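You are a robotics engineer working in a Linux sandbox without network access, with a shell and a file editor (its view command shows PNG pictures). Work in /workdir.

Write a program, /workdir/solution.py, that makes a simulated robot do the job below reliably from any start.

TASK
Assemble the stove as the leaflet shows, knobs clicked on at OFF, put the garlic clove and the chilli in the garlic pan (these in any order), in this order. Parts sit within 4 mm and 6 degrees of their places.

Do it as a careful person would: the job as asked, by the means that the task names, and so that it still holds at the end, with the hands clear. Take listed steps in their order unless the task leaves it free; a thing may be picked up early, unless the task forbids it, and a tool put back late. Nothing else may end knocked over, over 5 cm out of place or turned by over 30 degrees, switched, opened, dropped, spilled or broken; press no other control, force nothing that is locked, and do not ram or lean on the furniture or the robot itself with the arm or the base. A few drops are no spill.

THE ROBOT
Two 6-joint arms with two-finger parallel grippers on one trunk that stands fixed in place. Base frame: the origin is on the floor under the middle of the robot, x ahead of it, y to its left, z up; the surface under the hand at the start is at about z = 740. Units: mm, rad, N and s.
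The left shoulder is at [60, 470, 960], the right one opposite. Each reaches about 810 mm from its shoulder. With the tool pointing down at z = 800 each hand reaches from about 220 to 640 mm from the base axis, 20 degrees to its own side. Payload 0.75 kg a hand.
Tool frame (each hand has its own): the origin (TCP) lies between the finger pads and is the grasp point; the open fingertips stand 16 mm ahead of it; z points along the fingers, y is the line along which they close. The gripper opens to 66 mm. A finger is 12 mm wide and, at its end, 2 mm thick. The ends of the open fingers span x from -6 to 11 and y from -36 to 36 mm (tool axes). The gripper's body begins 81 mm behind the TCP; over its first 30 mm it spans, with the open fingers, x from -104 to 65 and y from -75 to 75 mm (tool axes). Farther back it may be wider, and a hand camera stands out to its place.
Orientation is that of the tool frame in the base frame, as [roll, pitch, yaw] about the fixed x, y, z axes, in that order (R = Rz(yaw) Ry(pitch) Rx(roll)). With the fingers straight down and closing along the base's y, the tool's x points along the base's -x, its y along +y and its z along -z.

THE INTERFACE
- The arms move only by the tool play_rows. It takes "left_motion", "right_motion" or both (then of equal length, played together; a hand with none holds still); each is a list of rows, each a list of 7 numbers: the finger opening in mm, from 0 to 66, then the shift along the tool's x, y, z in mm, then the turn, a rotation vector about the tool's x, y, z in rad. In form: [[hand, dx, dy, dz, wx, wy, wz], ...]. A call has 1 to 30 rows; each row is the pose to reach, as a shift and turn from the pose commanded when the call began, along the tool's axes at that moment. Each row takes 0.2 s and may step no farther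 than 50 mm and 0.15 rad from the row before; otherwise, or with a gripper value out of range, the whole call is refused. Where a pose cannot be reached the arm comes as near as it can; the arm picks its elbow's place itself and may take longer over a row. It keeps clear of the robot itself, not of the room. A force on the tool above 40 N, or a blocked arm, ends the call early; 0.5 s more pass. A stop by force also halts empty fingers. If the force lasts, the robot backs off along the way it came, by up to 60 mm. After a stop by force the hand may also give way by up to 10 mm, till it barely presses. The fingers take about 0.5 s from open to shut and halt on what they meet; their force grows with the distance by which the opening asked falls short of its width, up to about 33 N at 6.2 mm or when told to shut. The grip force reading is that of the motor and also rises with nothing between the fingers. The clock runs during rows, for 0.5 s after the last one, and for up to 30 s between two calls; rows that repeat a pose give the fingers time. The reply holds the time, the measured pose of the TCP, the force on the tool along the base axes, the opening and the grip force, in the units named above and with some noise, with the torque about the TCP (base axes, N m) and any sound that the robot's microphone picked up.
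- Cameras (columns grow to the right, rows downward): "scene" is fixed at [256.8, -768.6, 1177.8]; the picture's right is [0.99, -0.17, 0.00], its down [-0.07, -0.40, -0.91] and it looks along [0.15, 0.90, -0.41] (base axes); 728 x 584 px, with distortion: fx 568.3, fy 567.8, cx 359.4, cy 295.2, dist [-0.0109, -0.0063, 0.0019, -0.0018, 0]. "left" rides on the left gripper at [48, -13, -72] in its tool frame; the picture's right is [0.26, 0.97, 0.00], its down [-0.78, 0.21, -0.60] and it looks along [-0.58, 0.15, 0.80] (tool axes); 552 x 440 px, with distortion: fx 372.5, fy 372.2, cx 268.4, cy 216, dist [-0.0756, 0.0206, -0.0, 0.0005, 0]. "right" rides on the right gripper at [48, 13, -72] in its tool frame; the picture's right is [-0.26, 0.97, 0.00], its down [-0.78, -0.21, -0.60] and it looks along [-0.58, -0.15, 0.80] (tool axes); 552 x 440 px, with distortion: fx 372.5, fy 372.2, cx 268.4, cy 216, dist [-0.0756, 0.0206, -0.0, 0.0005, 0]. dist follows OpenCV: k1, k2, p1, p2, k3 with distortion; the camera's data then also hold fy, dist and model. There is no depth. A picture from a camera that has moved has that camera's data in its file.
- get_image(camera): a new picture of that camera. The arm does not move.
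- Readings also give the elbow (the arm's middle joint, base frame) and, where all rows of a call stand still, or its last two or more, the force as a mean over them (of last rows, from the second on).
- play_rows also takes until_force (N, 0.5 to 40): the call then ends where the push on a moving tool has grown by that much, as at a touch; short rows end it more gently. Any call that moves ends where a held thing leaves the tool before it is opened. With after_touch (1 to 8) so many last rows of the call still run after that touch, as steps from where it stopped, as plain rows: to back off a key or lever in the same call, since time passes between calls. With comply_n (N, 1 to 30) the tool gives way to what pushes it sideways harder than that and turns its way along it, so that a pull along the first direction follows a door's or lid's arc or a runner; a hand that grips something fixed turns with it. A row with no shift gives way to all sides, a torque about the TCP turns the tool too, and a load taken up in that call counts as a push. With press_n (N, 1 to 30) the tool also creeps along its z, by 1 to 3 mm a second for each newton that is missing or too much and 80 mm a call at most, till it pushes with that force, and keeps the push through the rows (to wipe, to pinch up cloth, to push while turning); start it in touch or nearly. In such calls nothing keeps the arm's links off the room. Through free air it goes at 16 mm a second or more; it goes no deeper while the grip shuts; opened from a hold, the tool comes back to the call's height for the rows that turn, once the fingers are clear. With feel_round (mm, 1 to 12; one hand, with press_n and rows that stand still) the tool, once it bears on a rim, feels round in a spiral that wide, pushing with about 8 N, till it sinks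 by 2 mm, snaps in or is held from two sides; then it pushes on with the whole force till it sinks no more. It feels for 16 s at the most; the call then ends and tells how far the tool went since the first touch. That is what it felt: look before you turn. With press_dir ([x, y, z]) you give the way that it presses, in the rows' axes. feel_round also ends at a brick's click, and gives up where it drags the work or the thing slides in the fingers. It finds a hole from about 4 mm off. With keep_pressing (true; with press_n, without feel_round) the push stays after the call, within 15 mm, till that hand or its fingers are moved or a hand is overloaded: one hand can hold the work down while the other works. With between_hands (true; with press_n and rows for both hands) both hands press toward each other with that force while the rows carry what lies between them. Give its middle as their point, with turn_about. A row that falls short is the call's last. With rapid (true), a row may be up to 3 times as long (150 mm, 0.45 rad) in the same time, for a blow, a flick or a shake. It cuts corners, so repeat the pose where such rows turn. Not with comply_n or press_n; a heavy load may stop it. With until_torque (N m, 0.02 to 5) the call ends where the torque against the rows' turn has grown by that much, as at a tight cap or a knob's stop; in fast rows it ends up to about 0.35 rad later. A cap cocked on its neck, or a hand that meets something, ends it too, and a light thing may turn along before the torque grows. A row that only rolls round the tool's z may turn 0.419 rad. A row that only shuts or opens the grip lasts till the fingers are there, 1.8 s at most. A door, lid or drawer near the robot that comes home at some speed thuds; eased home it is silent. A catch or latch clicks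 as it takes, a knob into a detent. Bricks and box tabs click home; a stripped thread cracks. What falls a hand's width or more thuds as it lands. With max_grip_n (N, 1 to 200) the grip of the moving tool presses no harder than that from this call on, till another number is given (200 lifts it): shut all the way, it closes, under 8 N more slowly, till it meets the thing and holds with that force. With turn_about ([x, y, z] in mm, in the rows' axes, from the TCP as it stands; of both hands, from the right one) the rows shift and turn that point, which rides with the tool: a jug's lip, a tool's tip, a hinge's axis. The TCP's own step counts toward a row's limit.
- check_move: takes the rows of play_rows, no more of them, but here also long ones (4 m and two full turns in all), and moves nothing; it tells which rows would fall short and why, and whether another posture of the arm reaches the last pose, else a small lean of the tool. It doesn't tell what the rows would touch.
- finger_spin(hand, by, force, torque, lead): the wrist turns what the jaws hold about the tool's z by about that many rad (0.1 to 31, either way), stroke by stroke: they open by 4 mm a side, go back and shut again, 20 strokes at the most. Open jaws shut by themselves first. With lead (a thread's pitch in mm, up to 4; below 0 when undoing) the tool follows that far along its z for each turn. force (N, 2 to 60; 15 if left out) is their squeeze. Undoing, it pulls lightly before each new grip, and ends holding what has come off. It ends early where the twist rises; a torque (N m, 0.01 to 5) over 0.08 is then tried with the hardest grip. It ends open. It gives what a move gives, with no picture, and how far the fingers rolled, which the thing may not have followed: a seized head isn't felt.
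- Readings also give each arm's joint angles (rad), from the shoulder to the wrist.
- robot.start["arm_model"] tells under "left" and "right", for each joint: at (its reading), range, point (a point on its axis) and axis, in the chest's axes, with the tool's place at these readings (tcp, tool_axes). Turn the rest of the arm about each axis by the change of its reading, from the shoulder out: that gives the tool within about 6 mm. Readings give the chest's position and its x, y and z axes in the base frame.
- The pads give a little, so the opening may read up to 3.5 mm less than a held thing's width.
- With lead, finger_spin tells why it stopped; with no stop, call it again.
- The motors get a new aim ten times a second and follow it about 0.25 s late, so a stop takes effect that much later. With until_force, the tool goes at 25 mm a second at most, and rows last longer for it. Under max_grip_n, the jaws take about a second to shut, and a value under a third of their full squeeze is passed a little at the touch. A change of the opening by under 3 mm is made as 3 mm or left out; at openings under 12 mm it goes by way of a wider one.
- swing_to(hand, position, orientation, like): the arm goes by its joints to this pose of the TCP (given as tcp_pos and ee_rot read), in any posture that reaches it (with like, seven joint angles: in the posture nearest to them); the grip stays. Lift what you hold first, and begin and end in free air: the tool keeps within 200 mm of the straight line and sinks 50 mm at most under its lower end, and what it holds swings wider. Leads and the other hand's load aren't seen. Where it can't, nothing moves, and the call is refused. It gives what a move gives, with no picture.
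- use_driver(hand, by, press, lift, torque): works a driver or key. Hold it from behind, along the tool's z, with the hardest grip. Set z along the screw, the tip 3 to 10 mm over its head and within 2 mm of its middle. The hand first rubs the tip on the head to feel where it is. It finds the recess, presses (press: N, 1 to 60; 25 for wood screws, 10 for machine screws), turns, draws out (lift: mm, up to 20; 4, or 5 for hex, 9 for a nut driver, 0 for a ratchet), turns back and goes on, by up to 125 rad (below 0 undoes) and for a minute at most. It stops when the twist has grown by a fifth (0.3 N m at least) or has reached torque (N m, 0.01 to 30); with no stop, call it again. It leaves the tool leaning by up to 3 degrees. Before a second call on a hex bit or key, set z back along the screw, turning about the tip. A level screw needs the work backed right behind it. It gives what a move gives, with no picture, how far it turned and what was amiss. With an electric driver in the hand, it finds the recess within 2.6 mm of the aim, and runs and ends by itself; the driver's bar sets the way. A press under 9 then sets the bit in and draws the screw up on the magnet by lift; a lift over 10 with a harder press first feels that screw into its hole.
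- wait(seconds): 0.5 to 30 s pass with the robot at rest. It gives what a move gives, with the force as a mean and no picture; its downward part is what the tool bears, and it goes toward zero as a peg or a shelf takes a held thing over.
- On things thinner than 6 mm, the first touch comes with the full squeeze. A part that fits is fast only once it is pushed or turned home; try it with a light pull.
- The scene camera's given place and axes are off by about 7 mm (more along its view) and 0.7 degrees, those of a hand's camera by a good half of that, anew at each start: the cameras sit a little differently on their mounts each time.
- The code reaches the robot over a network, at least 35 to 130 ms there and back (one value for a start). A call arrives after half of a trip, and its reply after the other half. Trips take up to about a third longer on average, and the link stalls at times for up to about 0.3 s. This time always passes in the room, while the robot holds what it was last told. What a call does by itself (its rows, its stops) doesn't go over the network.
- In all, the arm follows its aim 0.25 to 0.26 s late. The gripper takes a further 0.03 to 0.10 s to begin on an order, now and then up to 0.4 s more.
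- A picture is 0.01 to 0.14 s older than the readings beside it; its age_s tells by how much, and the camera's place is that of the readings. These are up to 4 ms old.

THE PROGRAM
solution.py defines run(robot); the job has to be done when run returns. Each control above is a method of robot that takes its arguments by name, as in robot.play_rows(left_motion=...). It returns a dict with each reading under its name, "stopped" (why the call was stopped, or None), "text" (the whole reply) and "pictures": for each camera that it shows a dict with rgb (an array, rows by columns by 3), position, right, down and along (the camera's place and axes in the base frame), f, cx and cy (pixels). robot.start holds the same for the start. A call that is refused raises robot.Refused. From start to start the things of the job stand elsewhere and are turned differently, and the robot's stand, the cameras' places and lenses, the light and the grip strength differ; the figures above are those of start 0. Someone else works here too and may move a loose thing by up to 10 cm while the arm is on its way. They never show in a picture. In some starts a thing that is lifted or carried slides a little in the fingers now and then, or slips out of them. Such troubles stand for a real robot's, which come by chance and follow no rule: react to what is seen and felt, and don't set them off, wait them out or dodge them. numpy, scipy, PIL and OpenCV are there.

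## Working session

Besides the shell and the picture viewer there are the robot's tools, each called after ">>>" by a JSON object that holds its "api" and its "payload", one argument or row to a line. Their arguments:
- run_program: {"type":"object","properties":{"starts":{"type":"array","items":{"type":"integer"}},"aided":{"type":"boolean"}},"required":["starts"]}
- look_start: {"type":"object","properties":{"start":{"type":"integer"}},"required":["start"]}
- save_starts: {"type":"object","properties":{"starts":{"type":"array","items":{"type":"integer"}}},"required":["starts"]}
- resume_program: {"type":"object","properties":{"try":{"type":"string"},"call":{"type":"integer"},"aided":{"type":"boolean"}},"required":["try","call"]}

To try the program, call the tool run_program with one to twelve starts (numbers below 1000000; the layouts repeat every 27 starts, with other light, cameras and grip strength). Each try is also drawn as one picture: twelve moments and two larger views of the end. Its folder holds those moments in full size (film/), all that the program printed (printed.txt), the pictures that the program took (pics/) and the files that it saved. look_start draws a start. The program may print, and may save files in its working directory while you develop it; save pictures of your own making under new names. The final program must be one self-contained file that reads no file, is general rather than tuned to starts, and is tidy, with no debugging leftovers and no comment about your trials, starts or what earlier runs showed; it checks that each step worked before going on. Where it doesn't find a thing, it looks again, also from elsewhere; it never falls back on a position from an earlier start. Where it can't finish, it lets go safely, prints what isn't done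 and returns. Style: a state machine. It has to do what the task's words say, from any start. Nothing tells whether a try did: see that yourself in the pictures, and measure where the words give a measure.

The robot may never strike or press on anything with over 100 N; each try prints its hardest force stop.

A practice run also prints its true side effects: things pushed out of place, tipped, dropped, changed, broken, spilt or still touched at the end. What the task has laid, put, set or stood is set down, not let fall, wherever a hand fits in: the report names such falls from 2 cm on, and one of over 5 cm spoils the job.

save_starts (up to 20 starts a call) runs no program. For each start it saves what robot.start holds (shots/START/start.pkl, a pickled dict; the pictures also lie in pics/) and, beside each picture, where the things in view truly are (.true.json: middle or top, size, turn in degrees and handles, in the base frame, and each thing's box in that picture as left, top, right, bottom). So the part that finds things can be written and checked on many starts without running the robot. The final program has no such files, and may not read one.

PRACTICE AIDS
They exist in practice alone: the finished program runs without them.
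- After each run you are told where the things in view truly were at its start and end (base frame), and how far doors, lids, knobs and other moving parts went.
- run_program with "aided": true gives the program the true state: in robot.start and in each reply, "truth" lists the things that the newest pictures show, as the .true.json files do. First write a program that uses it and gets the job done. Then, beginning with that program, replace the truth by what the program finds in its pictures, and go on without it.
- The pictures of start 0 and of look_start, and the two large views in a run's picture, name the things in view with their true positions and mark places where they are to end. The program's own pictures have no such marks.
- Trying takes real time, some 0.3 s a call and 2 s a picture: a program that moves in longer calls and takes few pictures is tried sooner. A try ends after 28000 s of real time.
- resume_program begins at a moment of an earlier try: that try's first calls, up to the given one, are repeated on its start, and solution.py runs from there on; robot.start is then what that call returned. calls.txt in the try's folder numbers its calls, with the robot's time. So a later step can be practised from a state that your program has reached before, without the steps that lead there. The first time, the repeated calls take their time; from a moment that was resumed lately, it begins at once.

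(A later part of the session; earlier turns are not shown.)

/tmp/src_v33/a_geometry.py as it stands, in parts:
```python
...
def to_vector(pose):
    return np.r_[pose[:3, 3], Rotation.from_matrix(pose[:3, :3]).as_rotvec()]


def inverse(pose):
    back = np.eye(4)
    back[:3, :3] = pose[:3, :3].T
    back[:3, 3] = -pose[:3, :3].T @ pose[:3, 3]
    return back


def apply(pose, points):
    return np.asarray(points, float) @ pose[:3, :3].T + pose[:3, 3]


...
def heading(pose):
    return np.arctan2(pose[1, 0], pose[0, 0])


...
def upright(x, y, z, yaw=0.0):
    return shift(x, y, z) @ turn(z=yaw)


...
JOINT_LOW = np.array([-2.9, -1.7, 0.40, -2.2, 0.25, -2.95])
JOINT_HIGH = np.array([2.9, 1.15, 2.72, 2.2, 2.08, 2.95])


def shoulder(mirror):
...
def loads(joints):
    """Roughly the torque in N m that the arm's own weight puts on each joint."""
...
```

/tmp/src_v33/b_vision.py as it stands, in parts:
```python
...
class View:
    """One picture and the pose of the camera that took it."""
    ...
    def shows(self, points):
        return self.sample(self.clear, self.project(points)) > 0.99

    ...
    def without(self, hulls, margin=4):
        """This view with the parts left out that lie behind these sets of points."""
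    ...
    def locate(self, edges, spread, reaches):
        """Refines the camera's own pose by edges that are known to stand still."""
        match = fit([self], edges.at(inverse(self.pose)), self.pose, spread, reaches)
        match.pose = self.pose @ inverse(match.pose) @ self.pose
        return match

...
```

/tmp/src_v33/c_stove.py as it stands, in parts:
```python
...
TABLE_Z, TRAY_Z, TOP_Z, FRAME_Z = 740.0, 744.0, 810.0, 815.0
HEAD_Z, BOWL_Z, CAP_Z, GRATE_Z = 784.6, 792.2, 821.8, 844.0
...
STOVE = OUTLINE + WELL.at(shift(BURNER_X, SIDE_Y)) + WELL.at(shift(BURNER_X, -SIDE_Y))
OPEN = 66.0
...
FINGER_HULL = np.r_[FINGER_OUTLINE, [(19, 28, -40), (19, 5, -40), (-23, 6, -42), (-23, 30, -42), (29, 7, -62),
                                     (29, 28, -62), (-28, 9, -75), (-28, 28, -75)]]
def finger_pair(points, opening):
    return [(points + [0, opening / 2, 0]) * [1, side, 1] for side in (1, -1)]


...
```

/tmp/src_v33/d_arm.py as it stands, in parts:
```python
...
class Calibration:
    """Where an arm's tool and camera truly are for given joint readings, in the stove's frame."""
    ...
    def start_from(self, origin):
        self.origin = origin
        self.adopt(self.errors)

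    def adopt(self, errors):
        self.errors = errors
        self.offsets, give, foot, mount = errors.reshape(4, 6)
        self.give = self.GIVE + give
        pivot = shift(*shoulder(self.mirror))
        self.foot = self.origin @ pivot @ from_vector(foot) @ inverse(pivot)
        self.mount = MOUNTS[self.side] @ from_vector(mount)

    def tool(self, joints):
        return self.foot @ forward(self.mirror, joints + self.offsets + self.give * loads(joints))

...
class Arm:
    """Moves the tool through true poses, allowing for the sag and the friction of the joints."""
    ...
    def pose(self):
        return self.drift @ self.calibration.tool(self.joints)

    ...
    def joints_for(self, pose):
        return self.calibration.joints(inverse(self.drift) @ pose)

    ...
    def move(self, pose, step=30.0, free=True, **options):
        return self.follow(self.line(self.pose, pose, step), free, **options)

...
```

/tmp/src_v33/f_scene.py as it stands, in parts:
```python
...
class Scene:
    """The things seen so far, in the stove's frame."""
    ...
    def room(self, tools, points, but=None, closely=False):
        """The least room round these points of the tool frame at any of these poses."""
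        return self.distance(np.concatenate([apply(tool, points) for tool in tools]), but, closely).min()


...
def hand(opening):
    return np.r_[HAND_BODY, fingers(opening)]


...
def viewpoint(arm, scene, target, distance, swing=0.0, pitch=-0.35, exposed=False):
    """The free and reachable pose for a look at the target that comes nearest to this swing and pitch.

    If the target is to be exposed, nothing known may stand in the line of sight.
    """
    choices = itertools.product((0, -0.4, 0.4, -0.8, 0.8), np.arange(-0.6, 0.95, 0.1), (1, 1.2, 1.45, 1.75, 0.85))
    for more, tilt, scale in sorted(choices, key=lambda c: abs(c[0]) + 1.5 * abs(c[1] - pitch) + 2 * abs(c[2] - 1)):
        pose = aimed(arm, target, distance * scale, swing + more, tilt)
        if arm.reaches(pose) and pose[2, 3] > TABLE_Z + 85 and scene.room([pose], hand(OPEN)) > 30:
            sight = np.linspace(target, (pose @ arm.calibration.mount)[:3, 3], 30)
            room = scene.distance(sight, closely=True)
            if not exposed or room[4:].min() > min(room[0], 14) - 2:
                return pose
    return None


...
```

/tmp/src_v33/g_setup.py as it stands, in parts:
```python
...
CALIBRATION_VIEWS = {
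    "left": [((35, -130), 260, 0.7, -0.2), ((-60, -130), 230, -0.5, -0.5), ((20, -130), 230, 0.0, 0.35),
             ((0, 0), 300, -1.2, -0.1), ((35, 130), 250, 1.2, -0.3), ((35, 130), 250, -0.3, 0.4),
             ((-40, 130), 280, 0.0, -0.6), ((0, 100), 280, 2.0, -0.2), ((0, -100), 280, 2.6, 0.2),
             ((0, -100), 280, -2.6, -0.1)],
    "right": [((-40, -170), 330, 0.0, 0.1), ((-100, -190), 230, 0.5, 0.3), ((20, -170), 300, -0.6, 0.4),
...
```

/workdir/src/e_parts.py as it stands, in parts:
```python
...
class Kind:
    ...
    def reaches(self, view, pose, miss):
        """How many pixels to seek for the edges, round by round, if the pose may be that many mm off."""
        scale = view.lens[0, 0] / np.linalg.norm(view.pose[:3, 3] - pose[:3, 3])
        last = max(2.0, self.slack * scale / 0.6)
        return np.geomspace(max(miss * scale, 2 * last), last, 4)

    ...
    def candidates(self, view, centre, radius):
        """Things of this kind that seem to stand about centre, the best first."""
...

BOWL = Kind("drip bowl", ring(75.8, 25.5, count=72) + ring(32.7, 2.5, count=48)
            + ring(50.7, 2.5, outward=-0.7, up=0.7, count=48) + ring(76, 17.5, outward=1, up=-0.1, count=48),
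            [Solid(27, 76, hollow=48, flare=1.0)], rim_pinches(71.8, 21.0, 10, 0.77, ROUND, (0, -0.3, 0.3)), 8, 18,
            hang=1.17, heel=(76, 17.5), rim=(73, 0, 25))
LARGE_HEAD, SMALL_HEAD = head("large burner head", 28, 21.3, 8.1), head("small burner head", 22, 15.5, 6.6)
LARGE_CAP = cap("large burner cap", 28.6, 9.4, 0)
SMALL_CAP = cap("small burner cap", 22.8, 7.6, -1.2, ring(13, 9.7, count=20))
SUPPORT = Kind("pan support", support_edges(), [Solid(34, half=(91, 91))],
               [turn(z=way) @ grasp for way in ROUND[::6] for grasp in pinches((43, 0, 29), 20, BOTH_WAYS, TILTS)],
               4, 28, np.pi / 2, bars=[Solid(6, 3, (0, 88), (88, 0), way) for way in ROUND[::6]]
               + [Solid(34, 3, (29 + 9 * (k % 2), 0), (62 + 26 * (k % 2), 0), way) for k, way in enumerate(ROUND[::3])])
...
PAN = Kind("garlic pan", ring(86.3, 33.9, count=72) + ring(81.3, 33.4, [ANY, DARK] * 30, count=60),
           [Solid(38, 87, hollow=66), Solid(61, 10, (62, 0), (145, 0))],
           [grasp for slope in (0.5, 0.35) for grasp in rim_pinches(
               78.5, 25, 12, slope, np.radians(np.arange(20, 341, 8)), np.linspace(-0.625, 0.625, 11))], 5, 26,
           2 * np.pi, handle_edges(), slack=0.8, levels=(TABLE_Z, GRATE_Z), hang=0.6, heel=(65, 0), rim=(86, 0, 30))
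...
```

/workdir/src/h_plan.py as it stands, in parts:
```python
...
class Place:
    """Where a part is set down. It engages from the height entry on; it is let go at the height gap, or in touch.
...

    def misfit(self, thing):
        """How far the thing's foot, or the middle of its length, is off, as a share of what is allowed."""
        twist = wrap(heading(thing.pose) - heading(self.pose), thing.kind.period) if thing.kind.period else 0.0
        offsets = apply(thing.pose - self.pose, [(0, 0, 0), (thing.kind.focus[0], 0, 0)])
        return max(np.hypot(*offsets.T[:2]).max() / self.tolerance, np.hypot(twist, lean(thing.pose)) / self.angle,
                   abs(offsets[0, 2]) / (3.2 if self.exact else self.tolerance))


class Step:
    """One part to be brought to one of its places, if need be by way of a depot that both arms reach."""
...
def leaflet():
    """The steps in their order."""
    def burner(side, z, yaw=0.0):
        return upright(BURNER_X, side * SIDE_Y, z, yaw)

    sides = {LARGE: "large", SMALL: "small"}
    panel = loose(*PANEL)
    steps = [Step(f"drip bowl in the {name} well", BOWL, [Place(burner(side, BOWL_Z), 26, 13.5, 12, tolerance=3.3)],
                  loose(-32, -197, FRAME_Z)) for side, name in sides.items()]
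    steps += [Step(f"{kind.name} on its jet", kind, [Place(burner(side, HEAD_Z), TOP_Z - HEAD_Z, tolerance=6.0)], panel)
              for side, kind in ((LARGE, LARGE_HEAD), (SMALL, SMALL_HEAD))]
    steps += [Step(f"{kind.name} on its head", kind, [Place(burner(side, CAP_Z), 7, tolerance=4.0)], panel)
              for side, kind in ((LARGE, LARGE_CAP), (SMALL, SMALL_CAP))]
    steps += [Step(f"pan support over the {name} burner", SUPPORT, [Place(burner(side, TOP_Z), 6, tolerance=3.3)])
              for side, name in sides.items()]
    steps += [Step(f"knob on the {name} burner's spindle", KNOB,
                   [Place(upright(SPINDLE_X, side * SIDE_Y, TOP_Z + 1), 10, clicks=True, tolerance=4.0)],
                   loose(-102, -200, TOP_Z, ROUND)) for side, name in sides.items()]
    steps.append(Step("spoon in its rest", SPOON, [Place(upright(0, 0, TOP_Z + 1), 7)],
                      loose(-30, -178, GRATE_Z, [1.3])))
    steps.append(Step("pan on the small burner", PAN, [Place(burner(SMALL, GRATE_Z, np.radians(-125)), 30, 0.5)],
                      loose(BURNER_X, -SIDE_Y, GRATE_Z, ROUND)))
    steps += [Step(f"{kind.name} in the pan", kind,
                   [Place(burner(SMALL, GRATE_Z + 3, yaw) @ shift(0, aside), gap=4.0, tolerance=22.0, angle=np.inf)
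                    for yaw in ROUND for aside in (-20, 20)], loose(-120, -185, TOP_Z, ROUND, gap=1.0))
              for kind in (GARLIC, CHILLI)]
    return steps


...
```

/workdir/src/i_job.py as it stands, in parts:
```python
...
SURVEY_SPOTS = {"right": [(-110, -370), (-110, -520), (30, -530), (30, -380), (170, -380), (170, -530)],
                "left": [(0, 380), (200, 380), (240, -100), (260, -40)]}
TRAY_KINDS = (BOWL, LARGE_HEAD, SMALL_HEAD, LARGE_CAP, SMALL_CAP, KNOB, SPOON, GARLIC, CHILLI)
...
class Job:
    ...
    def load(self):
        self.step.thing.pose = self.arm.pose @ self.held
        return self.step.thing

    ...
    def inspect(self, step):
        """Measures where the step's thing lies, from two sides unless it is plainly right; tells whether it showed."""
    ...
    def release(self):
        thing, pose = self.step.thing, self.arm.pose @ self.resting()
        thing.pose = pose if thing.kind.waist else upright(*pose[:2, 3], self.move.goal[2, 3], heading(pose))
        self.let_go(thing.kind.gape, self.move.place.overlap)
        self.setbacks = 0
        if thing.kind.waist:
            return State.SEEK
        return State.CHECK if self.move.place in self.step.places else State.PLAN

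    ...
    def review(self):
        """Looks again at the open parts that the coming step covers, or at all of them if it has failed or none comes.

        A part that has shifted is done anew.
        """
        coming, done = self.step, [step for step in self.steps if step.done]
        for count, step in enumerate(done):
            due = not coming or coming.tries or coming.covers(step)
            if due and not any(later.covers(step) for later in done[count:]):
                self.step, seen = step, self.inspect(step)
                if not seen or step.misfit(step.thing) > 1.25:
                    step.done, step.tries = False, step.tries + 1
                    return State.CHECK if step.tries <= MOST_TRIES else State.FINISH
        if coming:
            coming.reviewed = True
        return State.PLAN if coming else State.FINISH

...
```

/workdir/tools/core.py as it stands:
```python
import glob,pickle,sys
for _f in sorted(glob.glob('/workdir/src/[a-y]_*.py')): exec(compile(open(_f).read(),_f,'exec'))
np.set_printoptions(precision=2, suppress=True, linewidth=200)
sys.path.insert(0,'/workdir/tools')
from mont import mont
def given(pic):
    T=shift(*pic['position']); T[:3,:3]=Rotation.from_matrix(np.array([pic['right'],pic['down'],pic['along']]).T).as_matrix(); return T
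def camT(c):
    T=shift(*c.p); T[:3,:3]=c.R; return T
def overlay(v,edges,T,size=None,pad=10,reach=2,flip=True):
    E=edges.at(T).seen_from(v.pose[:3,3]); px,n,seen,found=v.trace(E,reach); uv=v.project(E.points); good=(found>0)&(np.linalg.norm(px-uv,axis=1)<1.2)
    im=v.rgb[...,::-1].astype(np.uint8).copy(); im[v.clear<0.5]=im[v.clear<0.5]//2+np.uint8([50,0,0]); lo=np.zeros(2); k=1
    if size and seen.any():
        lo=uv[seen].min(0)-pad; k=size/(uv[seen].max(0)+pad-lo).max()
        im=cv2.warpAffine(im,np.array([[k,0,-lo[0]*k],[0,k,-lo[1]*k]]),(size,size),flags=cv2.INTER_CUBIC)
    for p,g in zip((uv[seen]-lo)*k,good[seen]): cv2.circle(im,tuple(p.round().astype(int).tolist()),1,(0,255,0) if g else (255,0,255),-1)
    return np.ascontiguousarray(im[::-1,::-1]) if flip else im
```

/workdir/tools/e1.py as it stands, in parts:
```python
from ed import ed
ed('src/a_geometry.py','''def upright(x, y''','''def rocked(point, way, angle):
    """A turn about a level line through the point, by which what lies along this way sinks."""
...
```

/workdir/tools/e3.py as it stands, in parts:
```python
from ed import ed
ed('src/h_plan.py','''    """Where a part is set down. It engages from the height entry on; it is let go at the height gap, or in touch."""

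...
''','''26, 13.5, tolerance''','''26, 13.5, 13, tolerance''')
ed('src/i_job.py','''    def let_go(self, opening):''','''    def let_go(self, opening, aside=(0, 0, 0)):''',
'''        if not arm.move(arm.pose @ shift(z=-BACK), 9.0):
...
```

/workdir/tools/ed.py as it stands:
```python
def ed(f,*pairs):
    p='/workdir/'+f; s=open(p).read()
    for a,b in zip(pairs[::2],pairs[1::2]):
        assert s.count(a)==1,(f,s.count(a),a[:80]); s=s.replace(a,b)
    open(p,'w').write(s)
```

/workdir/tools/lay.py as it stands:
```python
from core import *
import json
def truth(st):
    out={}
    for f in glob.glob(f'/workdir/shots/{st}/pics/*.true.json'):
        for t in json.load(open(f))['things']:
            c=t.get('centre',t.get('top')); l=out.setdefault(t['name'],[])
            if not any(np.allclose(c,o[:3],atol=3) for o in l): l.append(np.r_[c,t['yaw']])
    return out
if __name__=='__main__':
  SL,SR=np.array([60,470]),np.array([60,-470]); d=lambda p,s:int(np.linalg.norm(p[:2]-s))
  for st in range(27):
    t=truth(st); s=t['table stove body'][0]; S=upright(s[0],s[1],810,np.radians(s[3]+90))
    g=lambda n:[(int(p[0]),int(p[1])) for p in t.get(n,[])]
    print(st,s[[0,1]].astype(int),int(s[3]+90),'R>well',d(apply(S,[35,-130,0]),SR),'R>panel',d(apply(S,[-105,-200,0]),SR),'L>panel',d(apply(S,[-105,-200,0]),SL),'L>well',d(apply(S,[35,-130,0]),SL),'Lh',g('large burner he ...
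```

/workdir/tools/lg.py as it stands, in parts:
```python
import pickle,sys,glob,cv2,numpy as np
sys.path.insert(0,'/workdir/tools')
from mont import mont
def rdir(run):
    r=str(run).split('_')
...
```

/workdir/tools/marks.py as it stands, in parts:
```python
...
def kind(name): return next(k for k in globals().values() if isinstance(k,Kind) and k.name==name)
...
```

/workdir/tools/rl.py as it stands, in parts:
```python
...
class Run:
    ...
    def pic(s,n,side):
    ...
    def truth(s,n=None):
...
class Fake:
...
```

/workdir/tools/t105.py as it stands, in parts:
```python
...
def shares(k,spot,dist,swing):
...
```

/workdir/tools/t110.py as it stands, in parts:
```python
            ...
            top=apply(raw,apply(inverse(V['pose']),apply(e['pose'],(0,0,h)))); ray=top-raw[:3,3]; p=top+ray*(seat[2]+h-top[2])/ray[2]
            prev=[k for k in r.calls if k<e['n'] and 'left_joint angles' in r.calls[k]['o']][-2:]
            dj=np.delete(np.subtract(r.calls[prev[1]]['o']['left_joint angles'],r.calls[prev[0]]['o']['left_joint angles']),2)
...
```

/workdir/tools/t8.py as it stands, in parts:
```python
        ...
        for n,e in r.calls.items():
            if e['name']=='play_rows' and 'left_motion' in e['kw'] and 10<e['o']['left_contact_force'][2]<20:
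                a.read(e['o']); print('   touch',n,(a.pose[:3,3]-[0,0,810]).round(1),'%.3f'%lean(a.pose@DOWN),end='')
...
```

```bash
cd /workdir/tools && export OMP_NUM_THREADS=1 && python - <<'E'
import pickle,numpy as np,collections
np.set_printoptions(precision=2,suppress=True,linewidth=200)
rows=pickle.load(open('/workdir/view/t110.pkl','rb'))
G=collections.defaultdict(list)
for run,n,a in rows:
    if a[4]<0.8 or a[6]>1.8: G[run].append((round(a[4],2),round(a[6],2),round(float(np.hypot(a[0],a[1])),1)))
for k,v in G.items(): print(k,[x[2][14:20] for x in rows if x[0]==k][0],' '.join('%.2f/%.2f:%.1f'%x for x in sorted(set(v))[::max(1,len(set(v))//8)]))
E
```

```text
033_start116 [ 0.    0.   -0.   -0.05  0.02  0.01] 0.63/1.93:1.5 0.67/1.90:1.3 0.72/1.84:0.5 0.74/1.82:0.5
033_start117 [ 0.    0.   -0.01 -0.05 -0.08  0.04] 0.46/2.03:2.1 0.50/1.89:4.5 0.50/2.00:3.8 0.52/1.89:4.0 0.52/1.89:4.6 0.53/1.96:3.5 0.59/1.92:2.9 0.60/1.92:2.4 0.61/1.92:2.8 0.63/1.91:2.3
033_start119 [ 0.   -0.    0.   -0.04  0.04  0.05] 0.53/1.95:2.2 0.57/1.93:2.0 0.64/1.86:1.0 0.64/1.86:1.2
033_start120 [ 0.    0.   -0.   -0.02  0.04  0.04] 0.71/1.88:1.1 0.71/1.88:1.6 0.72/1.87:1.0 0.72/1.88:1.0 0.73/1.87:1.2 0.77/1.81:0.2 0.80/1.80:0.3
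033_start121 [-0.   -0.    0.    0.01  0.02  0.01] 0.52/1.78:1.1 0.54/1.78:1.1 0.60/1.72:0.7 0.61/1.71:0.9
033_start122 [-0.   -0.    0.01  0.03  0.01 -0.  ] 0.75/1.86:0.8 0.77/1.85:0.8
033_start125 [ 0.    0.   -0.   -0.03  0.01  0.01] 0.62/1.93:1.2 0.63/1.94:1.1 0.71/1.86:0.6 0.71/1.86:0.7
033_start128 [-0.   -0.   -0.    0.04  0.   -0.06] 0.67/1.75:0.4 0.67/1.75:0.7 0.74/1.68:0.2 0.77/1.66:0.3
033_start129 [-0.   -0.    0.01 -0.02 -0.01 -0.04] 0.44/1.96:0.6 0.55/1.86:0.9 0.58/1.85:0.7
034_start140 [ 0.   -0.    0.   -0.01  0.01  0.04] 0.69/1.82:0.4 0.71/1.80:0.5 0.75/1.75:0.6 0.77/1.74:0.3
034_start141 [ 0.    0.   -0.   -0.05 -0.02 -0.01] 0.75/1.91:1.0 0.78/1.89:0.7 0.84/1.82:0.5 0.85/1.82:0.5
034_start142 [ 0.    0.01 -0.02 -0.02 -0.05  0.06] 0.75/1.96:0.9 0.77/1.95:1.0 0.82/1.89:0.5 0.84/1.88:0.4
034_start143 [ 0.    0.    0.   -0.05  0.02  0.01] 0.68/1.90:1.6 0.72/1.89:1.1 0.75/1.83:1.0 0.76/1.82:1.3
034_start144 [ 0.    0.   -0.01 -0.05 -0.07  0.04] 0.35/2.07:5.7 0.41/2.03:1.6 0.43/1.95:7.3 0.44/2.03:6.1 0.45/2.01:5.3 0.47/1.95:6.5 0.52/1.94:3.5 0.54/1.90:4.1 0.55/1.90:3.2 0.57/1.90:3.3
034_start146 [ 0.    0.   -0.   -0.04  0.04  0.05] 0.48/2.00:2.1 0.50/1.99:1.8 0.62/1.89:0.4 0.63/1.88:0.4
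034_start147 [ 0.   -0.   -0.   -0.02  0.04  0.04] 0.78/1.85:0.4 0.78/1.85:0.5
034_start148 [-0.   -0.    0.    0.01  0.02  0.01] 0.56/1.77:0.9 0.57/1.76:1.2 0.64/1.69:1.1 0.66/1.68:0.8
034_start149 [-0.   -0.    0.    0.03  0.01  0.  ] 0.77/1.87:1.2 0.78/1.87:1.4
034_start150 [ 0.   -0.    0.   -0.05  0.02  0.  ] 0.61/1.87:0.5 0.62/1.85:0.5 0.62/1.85:0.7 0.63/1.84:0.6 0.67/1.82:0.3 0.70/1.74:0.4 0.70/1.77:0.8 0.71/1.74:0.4 0.71/1.74:0.5 0.71/1.76:0.8
034_start151 [ 0.    0.   -0.   -0.03 -0.02  0.01] 0.65/1.87:0.5 0.67/1.87:0.5 0.75/1.79:0.7
```

```bash
cd /workdir/tools && export OMP_NUM_THREADS=1 && cat ../src/c_stove.py | sed -n 1,66p && cat > t112.py <<'E'
from rl import *
r=Run(sys.argv[1]); c=[e for e in r.log if e['t']=='cal'][0]; side='left'
C=Calibration(side); C.origin=c[side][0]; C.adopt(c[side][1])
np.set_printoptions(precision=2)
for (n,s),e in sorted(r.views.items()):
    if s!=side or n==0 or n>int(sys.argv[2]): continue
    raw=C.tool(e['joints'])@C.mount
    v=View(r.pic(n,s),raw).without(apply(C.tool(e['joints']),h) for h in finger_pair(FINGER_HULL,e['width']))
    m=v.locate(STOVE,(5,5,5,.02,.02,.02),(14,8,4,2))
    if m.visible.sum()<60 or m.found<0.6: continue
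    J=np.stack([to_vector(inverse(raw)@C.tool(e['joints']+1e-4*a)@C.mount)/1e-4 for a in np.eye(6)],1)
    d=to_vector(inverse(raw)@m.pose); I=m.information
    one=[(J[:,k]@I@d/(J[:,k]@I@J[:,k])) for k in range(6)]; gain=[one[k]**2*(J[:,k]@I@J[:,k])/(d@I@d) for k in range(6)]; k=int(np.argmax(gain))
    P=apply(raw,(0,0,200)); 
    print(n,e['joints'],'load %.2f %.2f'%tuple(loads(e['joints'])[3:5]),'n',m.visible.sum(),'%.2f'%m.found,'err',apply(m.pose,(0,0,200))-P,'best j%d %.3f (%.2f)'%(k,one[k],gain[k]))
E
python t112.py 34_144 410
```

```text
# ---------------------------------------------------------------- the stove body and the hand

TABLE_Z, TRAY_Z, TOP_Z, FRAME_Z = 740.0, 744.0, 810.0, 815.0
HEAD_Z, BOWL_Z, CAP_Z, GRATE_Z = 784.6, 792.2, 821.8, 844.0
HALF_DEPTH, HALF_WIDTH = 140.0, 240.0
BURNER_X, SPINDLE_X, SIDE_Y = 35.0, -104.0, 130.0
PANEL = (-102.0, -195.0, TOP_Z)
LARGE, SMALL = 1, -1


def strokes(lines, y=0.0):
    """Both edges of the printed strokes along these lines."""
    middle = joined(path(line, TOP_Z + 0.3, step=2.0) for line in lines).at(shift(-0.15, y + 0.1))
    left = 0.55 * np.cross([0, 0, 1], middle.directions)
    return joined(Edges(middle.points + kind * left, middle.directions, kind, (0, 0, 1)) for kind in (LIGHT, DARK))


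def oval(x, y, height, width):
    return [(x + height * np.cos(a), y + width * np.sin(a)) for a in np.linspace(0, 2 * np.pi, 13)]


DIAL_LETTERS = [oval(-74.6, 6.6, 3.0, 2.9), [(-78, 1.2), (-71.6, 1.2), (-71.6, -3.4)],
                [(-78, -4.9), (-71.6, -4.9), (-71.6, -9.6)], [(-107.5, 35.3), (-99.3, 35.3)],
                [(-107.5, 30.0), (-99.3, 30.0)], [(-107.5, 26.2), (-99.3, 26.2)], [(-103.5, 34), (-103.5, 31.3)],
                [(-127.3, 5.7), (-133.4, 5.7), (-133.4, 1.3)], oval(-130.7, -3.1, 2.9, 2.7)]
NAME_LETTERS = [[(-99.8, 90.0), (-106.6, 90.0), (-106.6, 85.0)], [(-107, 83.5), (-100, 80.6), (-107, 77.7)],
                [(-107, 75.0), (-100.3, 75.0), (-100.3, 71.0)],
                [(-106.6, 53), (-106.6, 58.1), (-100.3, 58.1), (-100.3, 53)],
                [(-107, -177.4), (-100, -177.4)], [(-107, -183.6), (-100, -183.6)],
                [(-107, -186.4), (-100, -189.4), (-107, -192.5)], [(-99.8, -195.2), (-106.8, -195.2), (-106.8, -200)],
                [(-99.8, -202.0), (-106.8, -202.0), (-106.8, -207)]]
LETTERING = strokes(DIAL_LETTERS, SIDE_Y) + strokes(DIAL_LETTERS, -SIDE_Y) + strokes(NAME_LETTERS)


def rectangle(half_x, half_y):
    return [(half_x, half_y), (-half_x, half_y), (-half_x, -half_y), (half_x, -half_y)]


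def circle(radius, z, count=16):
    return ring(radius, z, count=count).points


CORNERS = rectangle(HALF_DEPTH - 0.2, HALF_WIDTH - 0.2)
OUTLINE = joined(path([CORNERS[k], CORNERS[(k + 1) % 4]], TOP_Z, LIGHT, 6.0, face)
                 for k, face in enumerate([(0, 0.8, 1), (0, 0, 1), (0, -0.8, 1), (1, 0, 0.9)]))
WELL = path(circle(68.2, TOP_Z), kind=DARK, step=6.5, closed=True)
STOVE = OUTLINE + WELL.at(shift(BURNER_X, SIDE_Y)) + WELL.at(shift(BURNER_X, -SIDE_Y))

OPEN = 66.0
PADS_X, TIPS_Z = 1.8, 14.0
MOUNTS = {"left": from_vector(np.array([47.2, -12.65, -72.95, -0.5439, -0.4186, 1.2643])),
          "right": from_vector(np.array([47.1, 12.65, -72.25, -0.4483, -0.5823, 1.7593]))}
FINGER_OUTLINE = np.array([(12.0, 11.8, -6.4), (7.4, 1.2, 16.8), (-2.8, 0.9, 16.1), (-16.4, 4.5, -23.4)])
FINGER_HULL = np.r_[FINGER_OUTLINE, [(19, 28, -40), (19, 5, -40), (-23, 6, -42), (-23, 30, -42), (29, 7, -62),
                                     (29, 28, -62), (-28, 9, -75), (-28, 28, -75)]]


def finger_pair(points, opening):
    return [(points + [0, opening / 2, 0]) * [1, side, 1] for side in (1, -1)]


def finger_edges(opening):
    return joined(path(outline, kind=kind, step=1.6, face=(0.5, 0, -1))
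                  for outline, kind in zip(finger_pair(FINGER_OUTLINE, opening), (DARK, LIGHT)))
5 [0.8  0.42 1.07 0.09 1.83 0.47] load -0.06 -0.12 n 165 1.00 err [ 0.13  0.03 -0.11] best j2 -0.001 (0.65)
7 [0.44 0.05 1.59 0.08 1.68 0.45] load -0.06 -0.12 n 113 1.00 err [ 0.1   0.11 -0.02] best j4 -0.001 (0.94)
9 [0.64 0.61 0.93 0.13 1.74 0.72] load -0.09 -0.10 n 86 0.95 err [-0.06 -0.01  0.2 ] best j3 -0.001 (0.82)
11 [ 0.89  0.66  1.02 -0.18  1.93 -0.39] load 0.12 -0.31 n 100 1.00 err [0.2  0.16 0.08] best j3 -0.001 (0.96)
13 [ 0.69  0.01  2.13 -0.02  0.61  0.05] load 0.01 0.27 n 63 1.00 err [-0.62 -0.16 -0.02] best j3 0.005 (0.97)
15 [ 0.36  0.06  1.65 -0.1   1.46 -1.25] load 0.07 -0.02 n 175 0.99 err [ 0.62 -0.01  0.12] best j4 -0.000 (0.79)
18 [-0.01  0.3   1.48  0.27  1.5   1.07] load -0.18 -0.10 n 131 0.97 err [-0.52 -0.23  0.35] best j4 0.001 (0.75)
20 [-0.1  -0.32  2.41  0.28  0.7  -0.67] load -0.11 0.22 n 81 0.95 err [-0.08 -0.11 -0.47] best j1 0.001 (0.88)
22 [0.14 0.47 1.22 0.03 2.04 0.04] load -0.02 -0.39 n 141 1.00 err [-0.35 -0.15  0.39] best j1 -0.001 (0.73)
25 [0.14 0.11 1.64 0.19 1.31 1.92] load -0.13 0.05 n 138 0.99 err [ 0.21 -0.8   0.1 ] best j4 -0.001 (0.41)
27 [ 0.7   0.82  0.52 -0.05  1.87  2.66] load 0.03 -0.05 n 182 0.98 err [-0.74  1.04 -0.89] best j2 0.003 (0.61)
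30 [ 0.56  0.4   1.23 -0.05  1.42 -2.66] load 0.03 0.06 n 135 0.90 err [1.32 0.14 1.22] best j2 -0.001 (0.62)
234 [0.88 0.58 1.28 0.05 1.37 0.14] load -0.03 -0.06 n 64 0.91 err [ 2.19 -1.6  -4.86] best j4 -0.005 (0.76)
289 [0.88 0.59 1.34 0.05 1.3  0.15] load -0.03 -0.06 n 61 0.97 err [ 0.41 -1.54 -3.95] best j0 0.002 (0.66)
312 [ 0.13  0.49  1.29  0.05  1.74 -0.01] load -0.03 -0.26 n 112 0.62 err [-0.56  0.25 -0.94] best j1 0.002 (0.78)
337 [0.88 0.6  1.32 0.05 1.3  0.14] load -0.03 -0.06 n 61 0.95 err [ 0.16 -1.32 -3.75] best j0 0.002 (0.81)
358 [ 0.14  0.46  1.33  0.05  1.73 -0.01] load -0.04 -0.26 n 113 0.62 err [ 0.62  1.68 -1.81] best j3 -0.001 (0.08)
```

```bash
cd /workdir/tools && export OMP_NUM_THREADS=1 && cat > t113.py <<'E'
from rl import *
np.set_printoptions(precision=2)
r=Run(sys.argv[1]); c=[e for e in r.log if e['t']=='cal'][0]; side='left'
C=Calibration(side); C.origin=c[side][0]; C.adopt(c[side][1])
H={'drip bowl':(BOWL_Z,10),'small burner head':(HEAD_Z,40),'small burner cap':(CAP_Z,9),'pan support':(TOP_Z,30)}
for e in r.log:
    if e['t']=='mark' and e['tag']=='track' and e['kind'] in H and abs(e['pose'][1,3]+130)<12 and (e['n'],side) in r.views and e['n']<int(sys.argv[2]):
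        V=r.views[(e['n'],side)]; raw=C.tool(V['joints'])@C.mount; z,h=H[e['kind']]
        K=[k for k in (BOWL,SMALL_HEAD,SMALL_CAP,SUPPORT) if k.name==e['kind']][0]
        v=View(r.pic(e['n'],side),raw).without(apply(C.tool(V['joints']),hh) for hh in finger_pair(FINGER_HULL,V['width']))
        t=K.candidates(v,np.array([35,-130,z]),30)[0]
        top=apply(t.pose,(0,0,h)); ray=top-raw[:3,3]; p=top+ray*(z+h-top[2])/ray[2]
        T=min((apply(inverse(r.S),t['centre']) for t in r.calls[e['n']]['o']['truth'] if t['name']==e['kind']),key=lambda q:abs(q[1]+130))
        prev=[k for k in r.calls if k<e['n'] and 'left_joint angles' in r.calls[k]['o']][-2:]; o=r.calls[prev[1]]['o']
        dj=np.delete(np.subtract(o['left_joint angles'],r.calls[prev[0]]['o']['left_joint angles']),2)
        print(e['n'],e['kind'][-4:],'%.2f'%t.merit,(p-T)[:2],V['joints'],'dj',dj,'F',o['left_contact_force'],o['left_elbow'])
E
python t113.py 34_144 520
```

```text
177 bowl 0.93 [ 0.09 -1.71] [ 0.61  0.88  0.58  0.06  1.96 -0.02] dj [ 0.46  1.1  -1.61  0.01  0.73 -0.14] F [-7.7, 5.6, -2.8] [281.0, 316.0, 1105.1]
179 bowl 0.90 [ 0.86 -3.29] [0.58 0.92 0.5  0.21 1.92 0.87] dj [-0.03  0.05 -0.09  0.15 -0.04  0.9 ] F [-2.2, 1.6, 0.9] [291.1, 319.1, 1092.9]
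260 head 0.90 [ 0.84 -2.63] [ 0.61  0.93  0.55  0.05  1.92 -0.02] dj [ 0.01  0.14 -0.43  0.01  0.45 -0.16] F [0.8, 0.4, 1.8] [286.0, 311.1, 1090.9]
314 head 0.90 [ 1.17 -2.93] [ 0.62  0.95  0.52  0.05  1.94 -0.02] dj [ 0.49  0.45 -0.78 -0.    0.2  -0.01] F [0.8, -0.9, 1.8] [286.0, 308.0, 1087.0]
354  cap 0.57 [-13.09   7.29] [ 0.61  1.    0.4   0.05  2.03 -0.01] dj [ 0.02  0.23 -0.59 -0.    0.56 -0.14] F [8.6, -4.8, -0.4] [293.0, 306.8, 1072.1]
356  cap 0.77 [ 0.79 -3.02] [0.57 0.9  0.57 0.2  1.9  0.86] dj [-0.04 -0.1   0.16  0.15 -0.13  0.87] F [0.4, -0.7, -1.8] [290.1, 322.9, 1099.0]
386 bowl 0.81 [ 0.1  -1.72] [ 0.63  0.9   0.53  0.05  1.98 -0.01] dj [ 0.48  0.46 -0.67 -0.    0.1  -0.01] F [-0.2, 0.9, 1.3] [280.0, 309.8, 1099.1]
388 bowl 0.84 [ 0.17 -2.84] [0.58 0.91 0.52 0.21 1.91 0.88] dj [-0.05  0.02 -0.03  0.16 -0.06  0.89] F [0.6, -0.4, 1.0] [289.9, 320.0, 1094.1]
390  cap 0.76 [ 2.16 -4.82] [ 0.61  1.02  0.35  0.05  2.07 -0.02] dj [ 0.03  0.1  -0.17 -0.16  0.16 -0.9 ] F [4.4, -3.1, -1.0] [295.9, 306.1, 1065.0]
392  cap 0.68 [ 3.03 -5.36] [0.57 0.94 0.47 0.21 1.95 0.87] dj [-0.04 -0.07  0.12  0.16 -0.12  0.89] F [-0.5, -0.2, -1.1] [294.8, 318.9, 1085.1]
394  cap 0.78 [-0.35 -0.49] [ 0.61  0.75  0.82  0.05  1.74 -0.01] dj [ 0.04 -0.2   0.37 -0.16 -0.22 -0.89] F [6.5, -4.8, 1.6] [263.0, 327.2, 1138.0]
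396 bowl 0.82 [ 0.45 -1.98] [ 0.62  0.9   0.5   0.06  1.99 -0.01] dj [ 0.    0.15 -0.32  0.01  0.26  0.  ] F [-0.2, 0.7, 1.5] [282.9, 313.1, 1098.2]
398 bowl 0.83 [ 0.04 -2.41] [0.57 0.9  0.54 0.2  1.9  0.88] dj [-0.04  0.    0.03  0.15 -0.08  0.89] F [-0.7, -0.1, 1.5] [289.1, 322.1, 1098.2]
400  cap 0.71 [ 3.02 -4.38] [ 0.61  0.96  0.45  0.05  2.02 -0.02] dj [ 0.04  0.05 -0.09 -0.16  0.11 -0.9 ] F [-3.1, 0.9, 0.4] [289.0, 308.9, 1083.0]
402  cap 0.73 [ 3.73 -5.78] [0.57 0.98 0.43 0.21 1.95 0.87] dj [-0.04  0.02 -0.02  0.16 -0.06  0.9 ] F [2.0, -1.8, 0.0] [297.9, 317.0, 1076.1]
404  cap 0.75 [-0.24 -0.64] [ 0.62  0.75  0.84  0.05  1.74 -0.02] dj [ 0.05 -0.23  0.42 -0.16 -0.22 -0.9 ] F [1.3, 0.2, -2.3] [263.1, 326.9, 1138.9]
406  cap 0.70 [ 1.18 -3.04] [0.57 0.9  0.55 0.21 1.89 0.86] dj [-0.05  0.15 -0.29  0.16  0.15  0.88] F [-3.9, 2.9, 0.0] [289.0, 323.9, 1099.9]
408 bowl 0.81 [ 0.89 -2.23] [ 0.62  0.91  0.52  0.05  1.99 -0.01] dj [ 0.05  0.01 -0.02 -0.16  0.1  -0.88] F [-8.1, 5.2, -1.3] [283.0, 312.0, 1098.1]
410 bowl 0.87 [ 1.32 -4.5 ] [0.58 0.94 0.45 0.21 1.95 0.88] dj [-0.04  0.03 -0.08  0.16 -0.04  0.9 ] F [0.1, 0.0, 1.3] [292.0, 317.9, 1088.0]
412  cap 0.73 [ 2.73 -4.02] [ 0.61  0.95  0.45  0.05  2.01 -0.02] dj [ 0.04  0.01  0.   -0.16  0.06 -0.9 ] F [-2.4, 1.9, -0.2] [288.1, 309.9, 1085.1]
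414  cap 0.77 [ 3.06 -5.21] [0.57 0.96 0.45 0.21 1.94 0.87] dj [-0.04  0.01 -0.01  0.16 -0.07  0.89] F [-0.1, 0.9, 0.4] [295.9, 317.9, 1080.9]
416  cap 0.78 [-0.56 -0.66] [ 0.62  0.76  0.81  0.05  1.74 -0.02] dj [ 0.04 -0.2   0.37 -0.16 -0.2  -0.89] F [8.6, -5.1, 1.1] [265.1, 324.8, 1134.8]
418  cap 0.72 [ 1.34 -2.86] [0.57 0.9  0.55 0.21 1.9  0.86] dj [-0.05  0.14 -0.27  0.16  0.16  0.88] F [-5.2, 2.8, -0.1] [290.1, 323.1, 1097.8]
420 bowl 0.83 [ 1.76 -3.27] [ 0.62  0.94  0.47  0.05  2.02 -0.02] dj [ 0.05  0.03 -0.08 -0.16  0.12 -0.88] F [-5.0, 3.0, -2.1] [286.1, 309.0, 1088.2]
422 bowl 0.84 [ 1.54 -4.66] [0.58 0.94 0.47 0.21 1.94 0.88] dj [-0.04  0.01 -0.01  0.16 -0.08  0.9 ] F [-1.2, 0.6, -1.0] [293.8, 318.0, 1086.0]
424 bowl 0.85 [ 0.56 -2.14] [ 0.62  0.92  0.51  0.05  2.   -0.01] dj [ 0.04 -0.03  0.05 -0.15  0.05 -0.9 ] F [6.5, -3.7, -0.7] [283.9, 311.0, 1095.0]
426 bowl 0.83 [ 1.06 -3.82] [0.58 0.93 0.48 0.21 1.94 0.88] dj [-0.04  0.02 -0.04  0.15 -0.05  0.9 ] F [1.6, -0.7, -0.2] [291.9, 319.0, 1088.9]
449 bowl 0.82 [ 0.07 -1.67] [ 0.62  0.88  0.56  0.05  1.97 -0.01] dj [ 0.02  0.11 -0.47  0.09  0.83 -0.25] F [-2.9, 1.9, -0.7] [279.0, 313.0, 1104.1]
451 bowl 0.86 [ 0.47 -2.95] [0.58 0.91 0.51 0.21 1.92 0.87] dj [-0.04  0.03 -0.07  0.15 -0.04  0.89] F [1.1, -0.7, 0.7] [289.9, 320.1, 1095.0]
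453 bowl 0.84 [ 0.26 -1.97] [ 0.62  0.9   0.54  0.05  1.99 -0.01] dj [ 0.04 -0.02  0.04 -0.15  0.07 -0.89] F [1.1, -0.5, 1.3] [282.1, 313.1, 1099.9]
455 bowl 0.85 [ 0.45 -3.18] [0.58 0.92 0.5  0.21 1.92 0.88] dj [-0.04  0.02 -0.05  0.16 -0.06  0.89] F [2.1, -1.3, 1.6] [290.9, 319.0, 1093.0]
457  cap 0.75 [ 3.08 -4.57] [ 0.61  0.96  0.44  0.05  2.03 -0.02] dj [ 0.03  0.04 -0.05 -0.16  0.1  -0.89] F [-1.5, 1.9, 0.3] [290.0, 309.0, 1082.1]
459  cap 0.74 [ 3.54 -5.85] [0.57 0.98 0.42 0.21 1.96 0.87] dj [-0.04  0.02 -0.03  0.16 -0.07  0.89] F [3.6, -2.8, 0.9] [298.0, 316.9, 1076.1]
461  cap 0.78 [ 0.02 -0.69] [ 0.62  0.77  0.82  0.05  1.75 -0.02] dj [ 0.04 -0.21  0.41 -0.16 -0.21 -0.9 ] F [1.8, -0.3, -2.1] [264.8, 324.9, 1134.2]
463  cap 0.72 [ 1.53 -3.5 ] [0.57 0.91 0.54 0.21 1.9  0.87] dj [-0.05  0.14 -0.29  0.16  0.16  0.89] F [-6.9, 4.2, -0.8] [291.0, 322.9, 1097.0]
473  cap 0.83 [ 0.12 -0.56] [0.61 0.72 1.08 0.03 1.37 0.4 ] dj [ 0.64  0.12  0.1  -0.18 -0.51 -0.15] F [0.2, 0.4, 1.7] [258.9, 330.1, 1145.9]
499  cap 0.52 [-14.22   7.11] [ 0.61  0.99  0.41  0.05  2.03 -0.02] dj [ 0.01  0.26 -0.67  0.01  0.66 -0.41] F [6.8, -5.3, 0.9] [292.1, 307.2, 1074.0]
501  cap 0.72 [ 0.42 -2.61] [0.57 0.91 0.53 0.21 1.91 0.86] dj [-0.04 -0.08  0.12  0.16 -0.12  0.89] F [6.3, -4.4, 0.6] [291.0, 323.0, 1097.0]
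503 bowl 0.83 [ 0.63 -2.3 ] [ 0.62  0.91  0.52  0.05  2.   -0.02] dj [ 0.05  0.   -0.01 -0.15  0.08 -0.88] F [-4.2, 3.2, -1.0] [283.1, 312.1, 1096.9]
505 bowl 0.84 [ 0.65 -3.23] [0.58 0.91 0.5  0.2  1.92 0.87] dj [-0.04  0.01 -0.02  0.15 -0.07  0.89] F [1.1, -0.3, 0.4] [289.9, 320.0, 1094.0]
507  cap 0.73 [ 2.47 -3.79] [ 0.61  0.95  0.43  0.05  2.02 -0.02] dj [ 0.04  0.03 -0.06 -0.15  0.1  -0.89] F [-2.1, 0.9, 0.2] [288.0, 309.0, 1085.1]
509  cap 0.69 [ 1.93 -3.8 ] [0.57 0.94 0.48 0.21 1.94 0.87] dj [-0.05 -0.01  0.03  0.16 -0.08  0.89] F [2.9, -2.6, -0.6] [294.0, 320.1, 1087.1]
```

```bash
cd /workdir/tools && python - <<'E'
from ed import ed
ed('src/h_plan.py',
'''    steps += [Step(f"{kind.name} on its head", kind, [Place(burner(side, CAP_Z), 7, tolerance=4.0)], panel)
''','''    steps += [Step(f"{kind.name} on its head", kind, [Place(burner(side, CAP_Z), 7, tolerance=4.0, angle=0.09)], panel)
''',
'''    def misfit(self, thing):
        """How far the thing's foot''','''    def seated(self, pose):
        """The pose of a thing that has come to rest here from about this one."""
        return upright(*pose[:2, 3], self.pose[2, 3], heading(pose))

    def misfit(self, thing):
        """How far the thing's foot''')
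ed('src/i_job.py',
'else upright(*pose[:2, 3], self.move.goal[2, 3], heading(pose))','else self.move.place.seated(pose)',
'''                self.step, seen = step, self.inspect(step)
                if not seen or step.misfit(step.thing) > 1.25:
''','''                self.step, step.thing.pose = step, step.places[0].seated(step.thing.pose)
                if not self.inspect(step) or step.misfit(step.thing) > 1.25:
''')
ed('src/f_scene.py',
'''    If the target is to be exposed, nothing known may stand in the line of sight.
''','''    The elbow stays bent, as a stretched arm's readings are less true. If the target is to be exposed, nothing known
    may stand in the line of sight.
''',
'''        if arm.reaches(pose) and pose[2, 3] > TABLE_Z + 85 and scene.room([pose], hand(OPEN)) > 30:
''','''        easy = arm.reaches(pose) and arm.joints_for(pose)[2] > BENT_ELBOW
        if easy and pose[2, 3] > TABLE_Z + 85 and scene.room([pose], hand(OPEN)) > 30:
''')
ed('src/a_geometry.py','''JOINT_HIGH = np.array([2.9, 1.15, 2.72, 2.2, 2.08, 2.95])
''','''JOINT_HIGH = np.array([2.9, 1.15, 2.72, 2.2, 2.08, 2.95])
BENT_ELBOW = 0.72
''')
E
cd /workdir; awk 'length>120 {print FILENAME": "FNR}' src/*.py; cd tools; export OMP_NUM_THREADS=1; cat > t114.py <<'E'
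from t105 import *
import core
for spot in ((240,-100),(260,-40),(240,-80),(230,-90),(250,-70)):
    S=np.array([shares(k,spot,280,0) for k in sorted(L)])
    print(((S[:,0]>0.55)&(S[:,1]>0.5)).sum(),spot,' '.join('%d%d'%(min(9,b*10),min(9,m*10)) for b,m in S))
E
python t114.py
```

```text
[4, 5, 6, 7, 8, 9, 10, 11, 12, 13, 14, 15, 16, 17, 18, 19, 20, 21, 23]
14 (240, -100) 69 88 79 79 89 89 89 79 49 89 69 59 88 79 89 59 69 49 74
9 (260, -40) 83 90 84 85 83 81 90 85 89 85 78 84 90 83 93 85 86 79 59
19 (240, -80) 89 85 79 79 89 87 86 89 79 89 79 69 86 89 89 79 89 59 77
18 (230, -90) 79 87 79 79 89 89 88 89 59 89 79 59 88 79 89 69 79 49 66
17 (250, -70) 87 83 88 79 87 85 85 89 79 89 79 68 94 87 88 89 89 79 78
```

```bash
cd /workdir/tools; export OMP_NUM_THREADS=1; cat > t115.py <<'E'
from rl import *
from lay import truth
L={}
for k in range(27):
    t=truth(k); b=t['table stove body'][0]; S=upright(b[0],b[1],0,np.radians(b[3]+90)); p=t['pan'][0]
    a=Arm(Fake(k),'left'); a.calibration.start_from(inverse(S)); sc=Scene(); sc.to_base=S
    L[k]=(a,sc,upright(*apply(inverse(S),p[:3])[:2],740,np.radians(p[3])-heading(S)),Fake(k).start['pictures']['left'])
def shares(k,spot,dist,swing):
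    a,sc,true,pic=L[k]; pose=viewpoint(a,sc,np.array([*spot,TRAY_Z],float),dist,swing)
    if pose is None: return 0,0
    v=View(pic,pose@a.calibration.mount).without(apply(pose,h) for h in finger_pair(FINGER_HULL,66))
    return v.shows(apply(true,PAN.body.points)).mean(), v.shows(apply(true,PAN.mark.points)).mean()
for spot in ((240,-80),(250,-75),(260,-110),(260,0),(240,-10),(250,-20),(280,-10)):
    S=np.array([shares(k,spot,280,0) for k in sorted(L)])
    print(((S[:,0]>0.55)&(S[:,1]>0.5)).sum(),spot,' '.join('%d%d'%(min(9,b*10),min(9,m*10)) for b,m in S))
for side in ('left','right'):
  n=[]
  for k in range(27):
    t=truth(k); b=t['table stove body'][0]; S=upright(b[0],b[1],0,np.radians(b[3]+90))
    a=Arm(Fake(k),side); a.calibration.start_from(inverse(S)); sc=L[k][1]
    n.append((sum(viewpoint(a,sc,np.array([x,y,TOP_Z]),d,s,p) is not None for (x,y),d,s,p in CALIBRATION_VIEWS[side]),sum(viewpoint(a,sc,np.array([x,y,TRAY_Z]),280) is not None for x,y in SURVEY_SPOTS[side])))
  print(side,n)
E
python t115.py
```

```text
26 (240, -80) 88 19 69 89 89 87 89 79 89 88 87 79 79 89 79 69 88 88 89 79 89 59 79 66 79 69 88
26 (250, -75) 86 29 79 89 88 85 88 79 88 86 85 89 79 89 79 69 86 87 88 89 89 69 88 77 89 79 87
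16 (260, -110) 89 26 49 59 49 78 69 69 89 79 79 59 49 69 59 39 69 69 89 49 59 39 89 75 79 49 79
5 (260, 0) 80 89 85 90 90 80 90 92 80 80 90 80 85 80 83 91 80 90 80 82 90 86 80 29 90 86 90
7 (240, -10) 90 79 88 83 81 90 82 85 91 90 90 83 89 93 76 83 80 81 92 84 83 89 91 39 83 89 90
8 (250, -20) 90 69 88 83 82 90 82 85 91 80 90 83 89 83 76 84 80 81 92 85 83 89 91 49 83 89 81
4 (280, -10) 80 69 84 80 80 80 80 82 80 80 70 90 85 90 83 71 70 90 80 81 90 85 80 29 90 85 80
left [(10, 4), (10, 4), (10, 4), (10, 4), (10, 4), (10, 4), (10, 4), (10, 4), (10, 4), (10, 4), (10, 4), (10, 4), (10, 4), (10, 4), (10, 4), (10, 4), (10, 4), (10, 4), (10, 4), (10, 4), (10, 4), (10, 4), (10, 4), (10, 4), (10, 4), (10, 4), (10, 4)]
right [(10, 6), (10, 6), (10, 6), (10, 6), (10, 6), (10, 6), (10, 6), (10, 6), (10, 6), (10, 6), (10, 6), (10, 6), (10, 6), (10, 6), (10, 6), (10, 6), (10, 6), (10, 6), (10, 6), (10, 6), (10, 6), (10, 6), (10, 6), (7, 6), (10, 6), (10, 6), (10, 6)]
```

```bash
cd /workdir/tools && python - <<'E'
from ed import ed
ed('src/i_job.py','(240, -100), (260, -40)]','(240, -80), (260, 0)]')
E
cd /workdir && ./build.sh trace && rm -rf /tmp/src_v35 && cp -r src /tmp/src_v35
```

```text
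2100 solution.py
```

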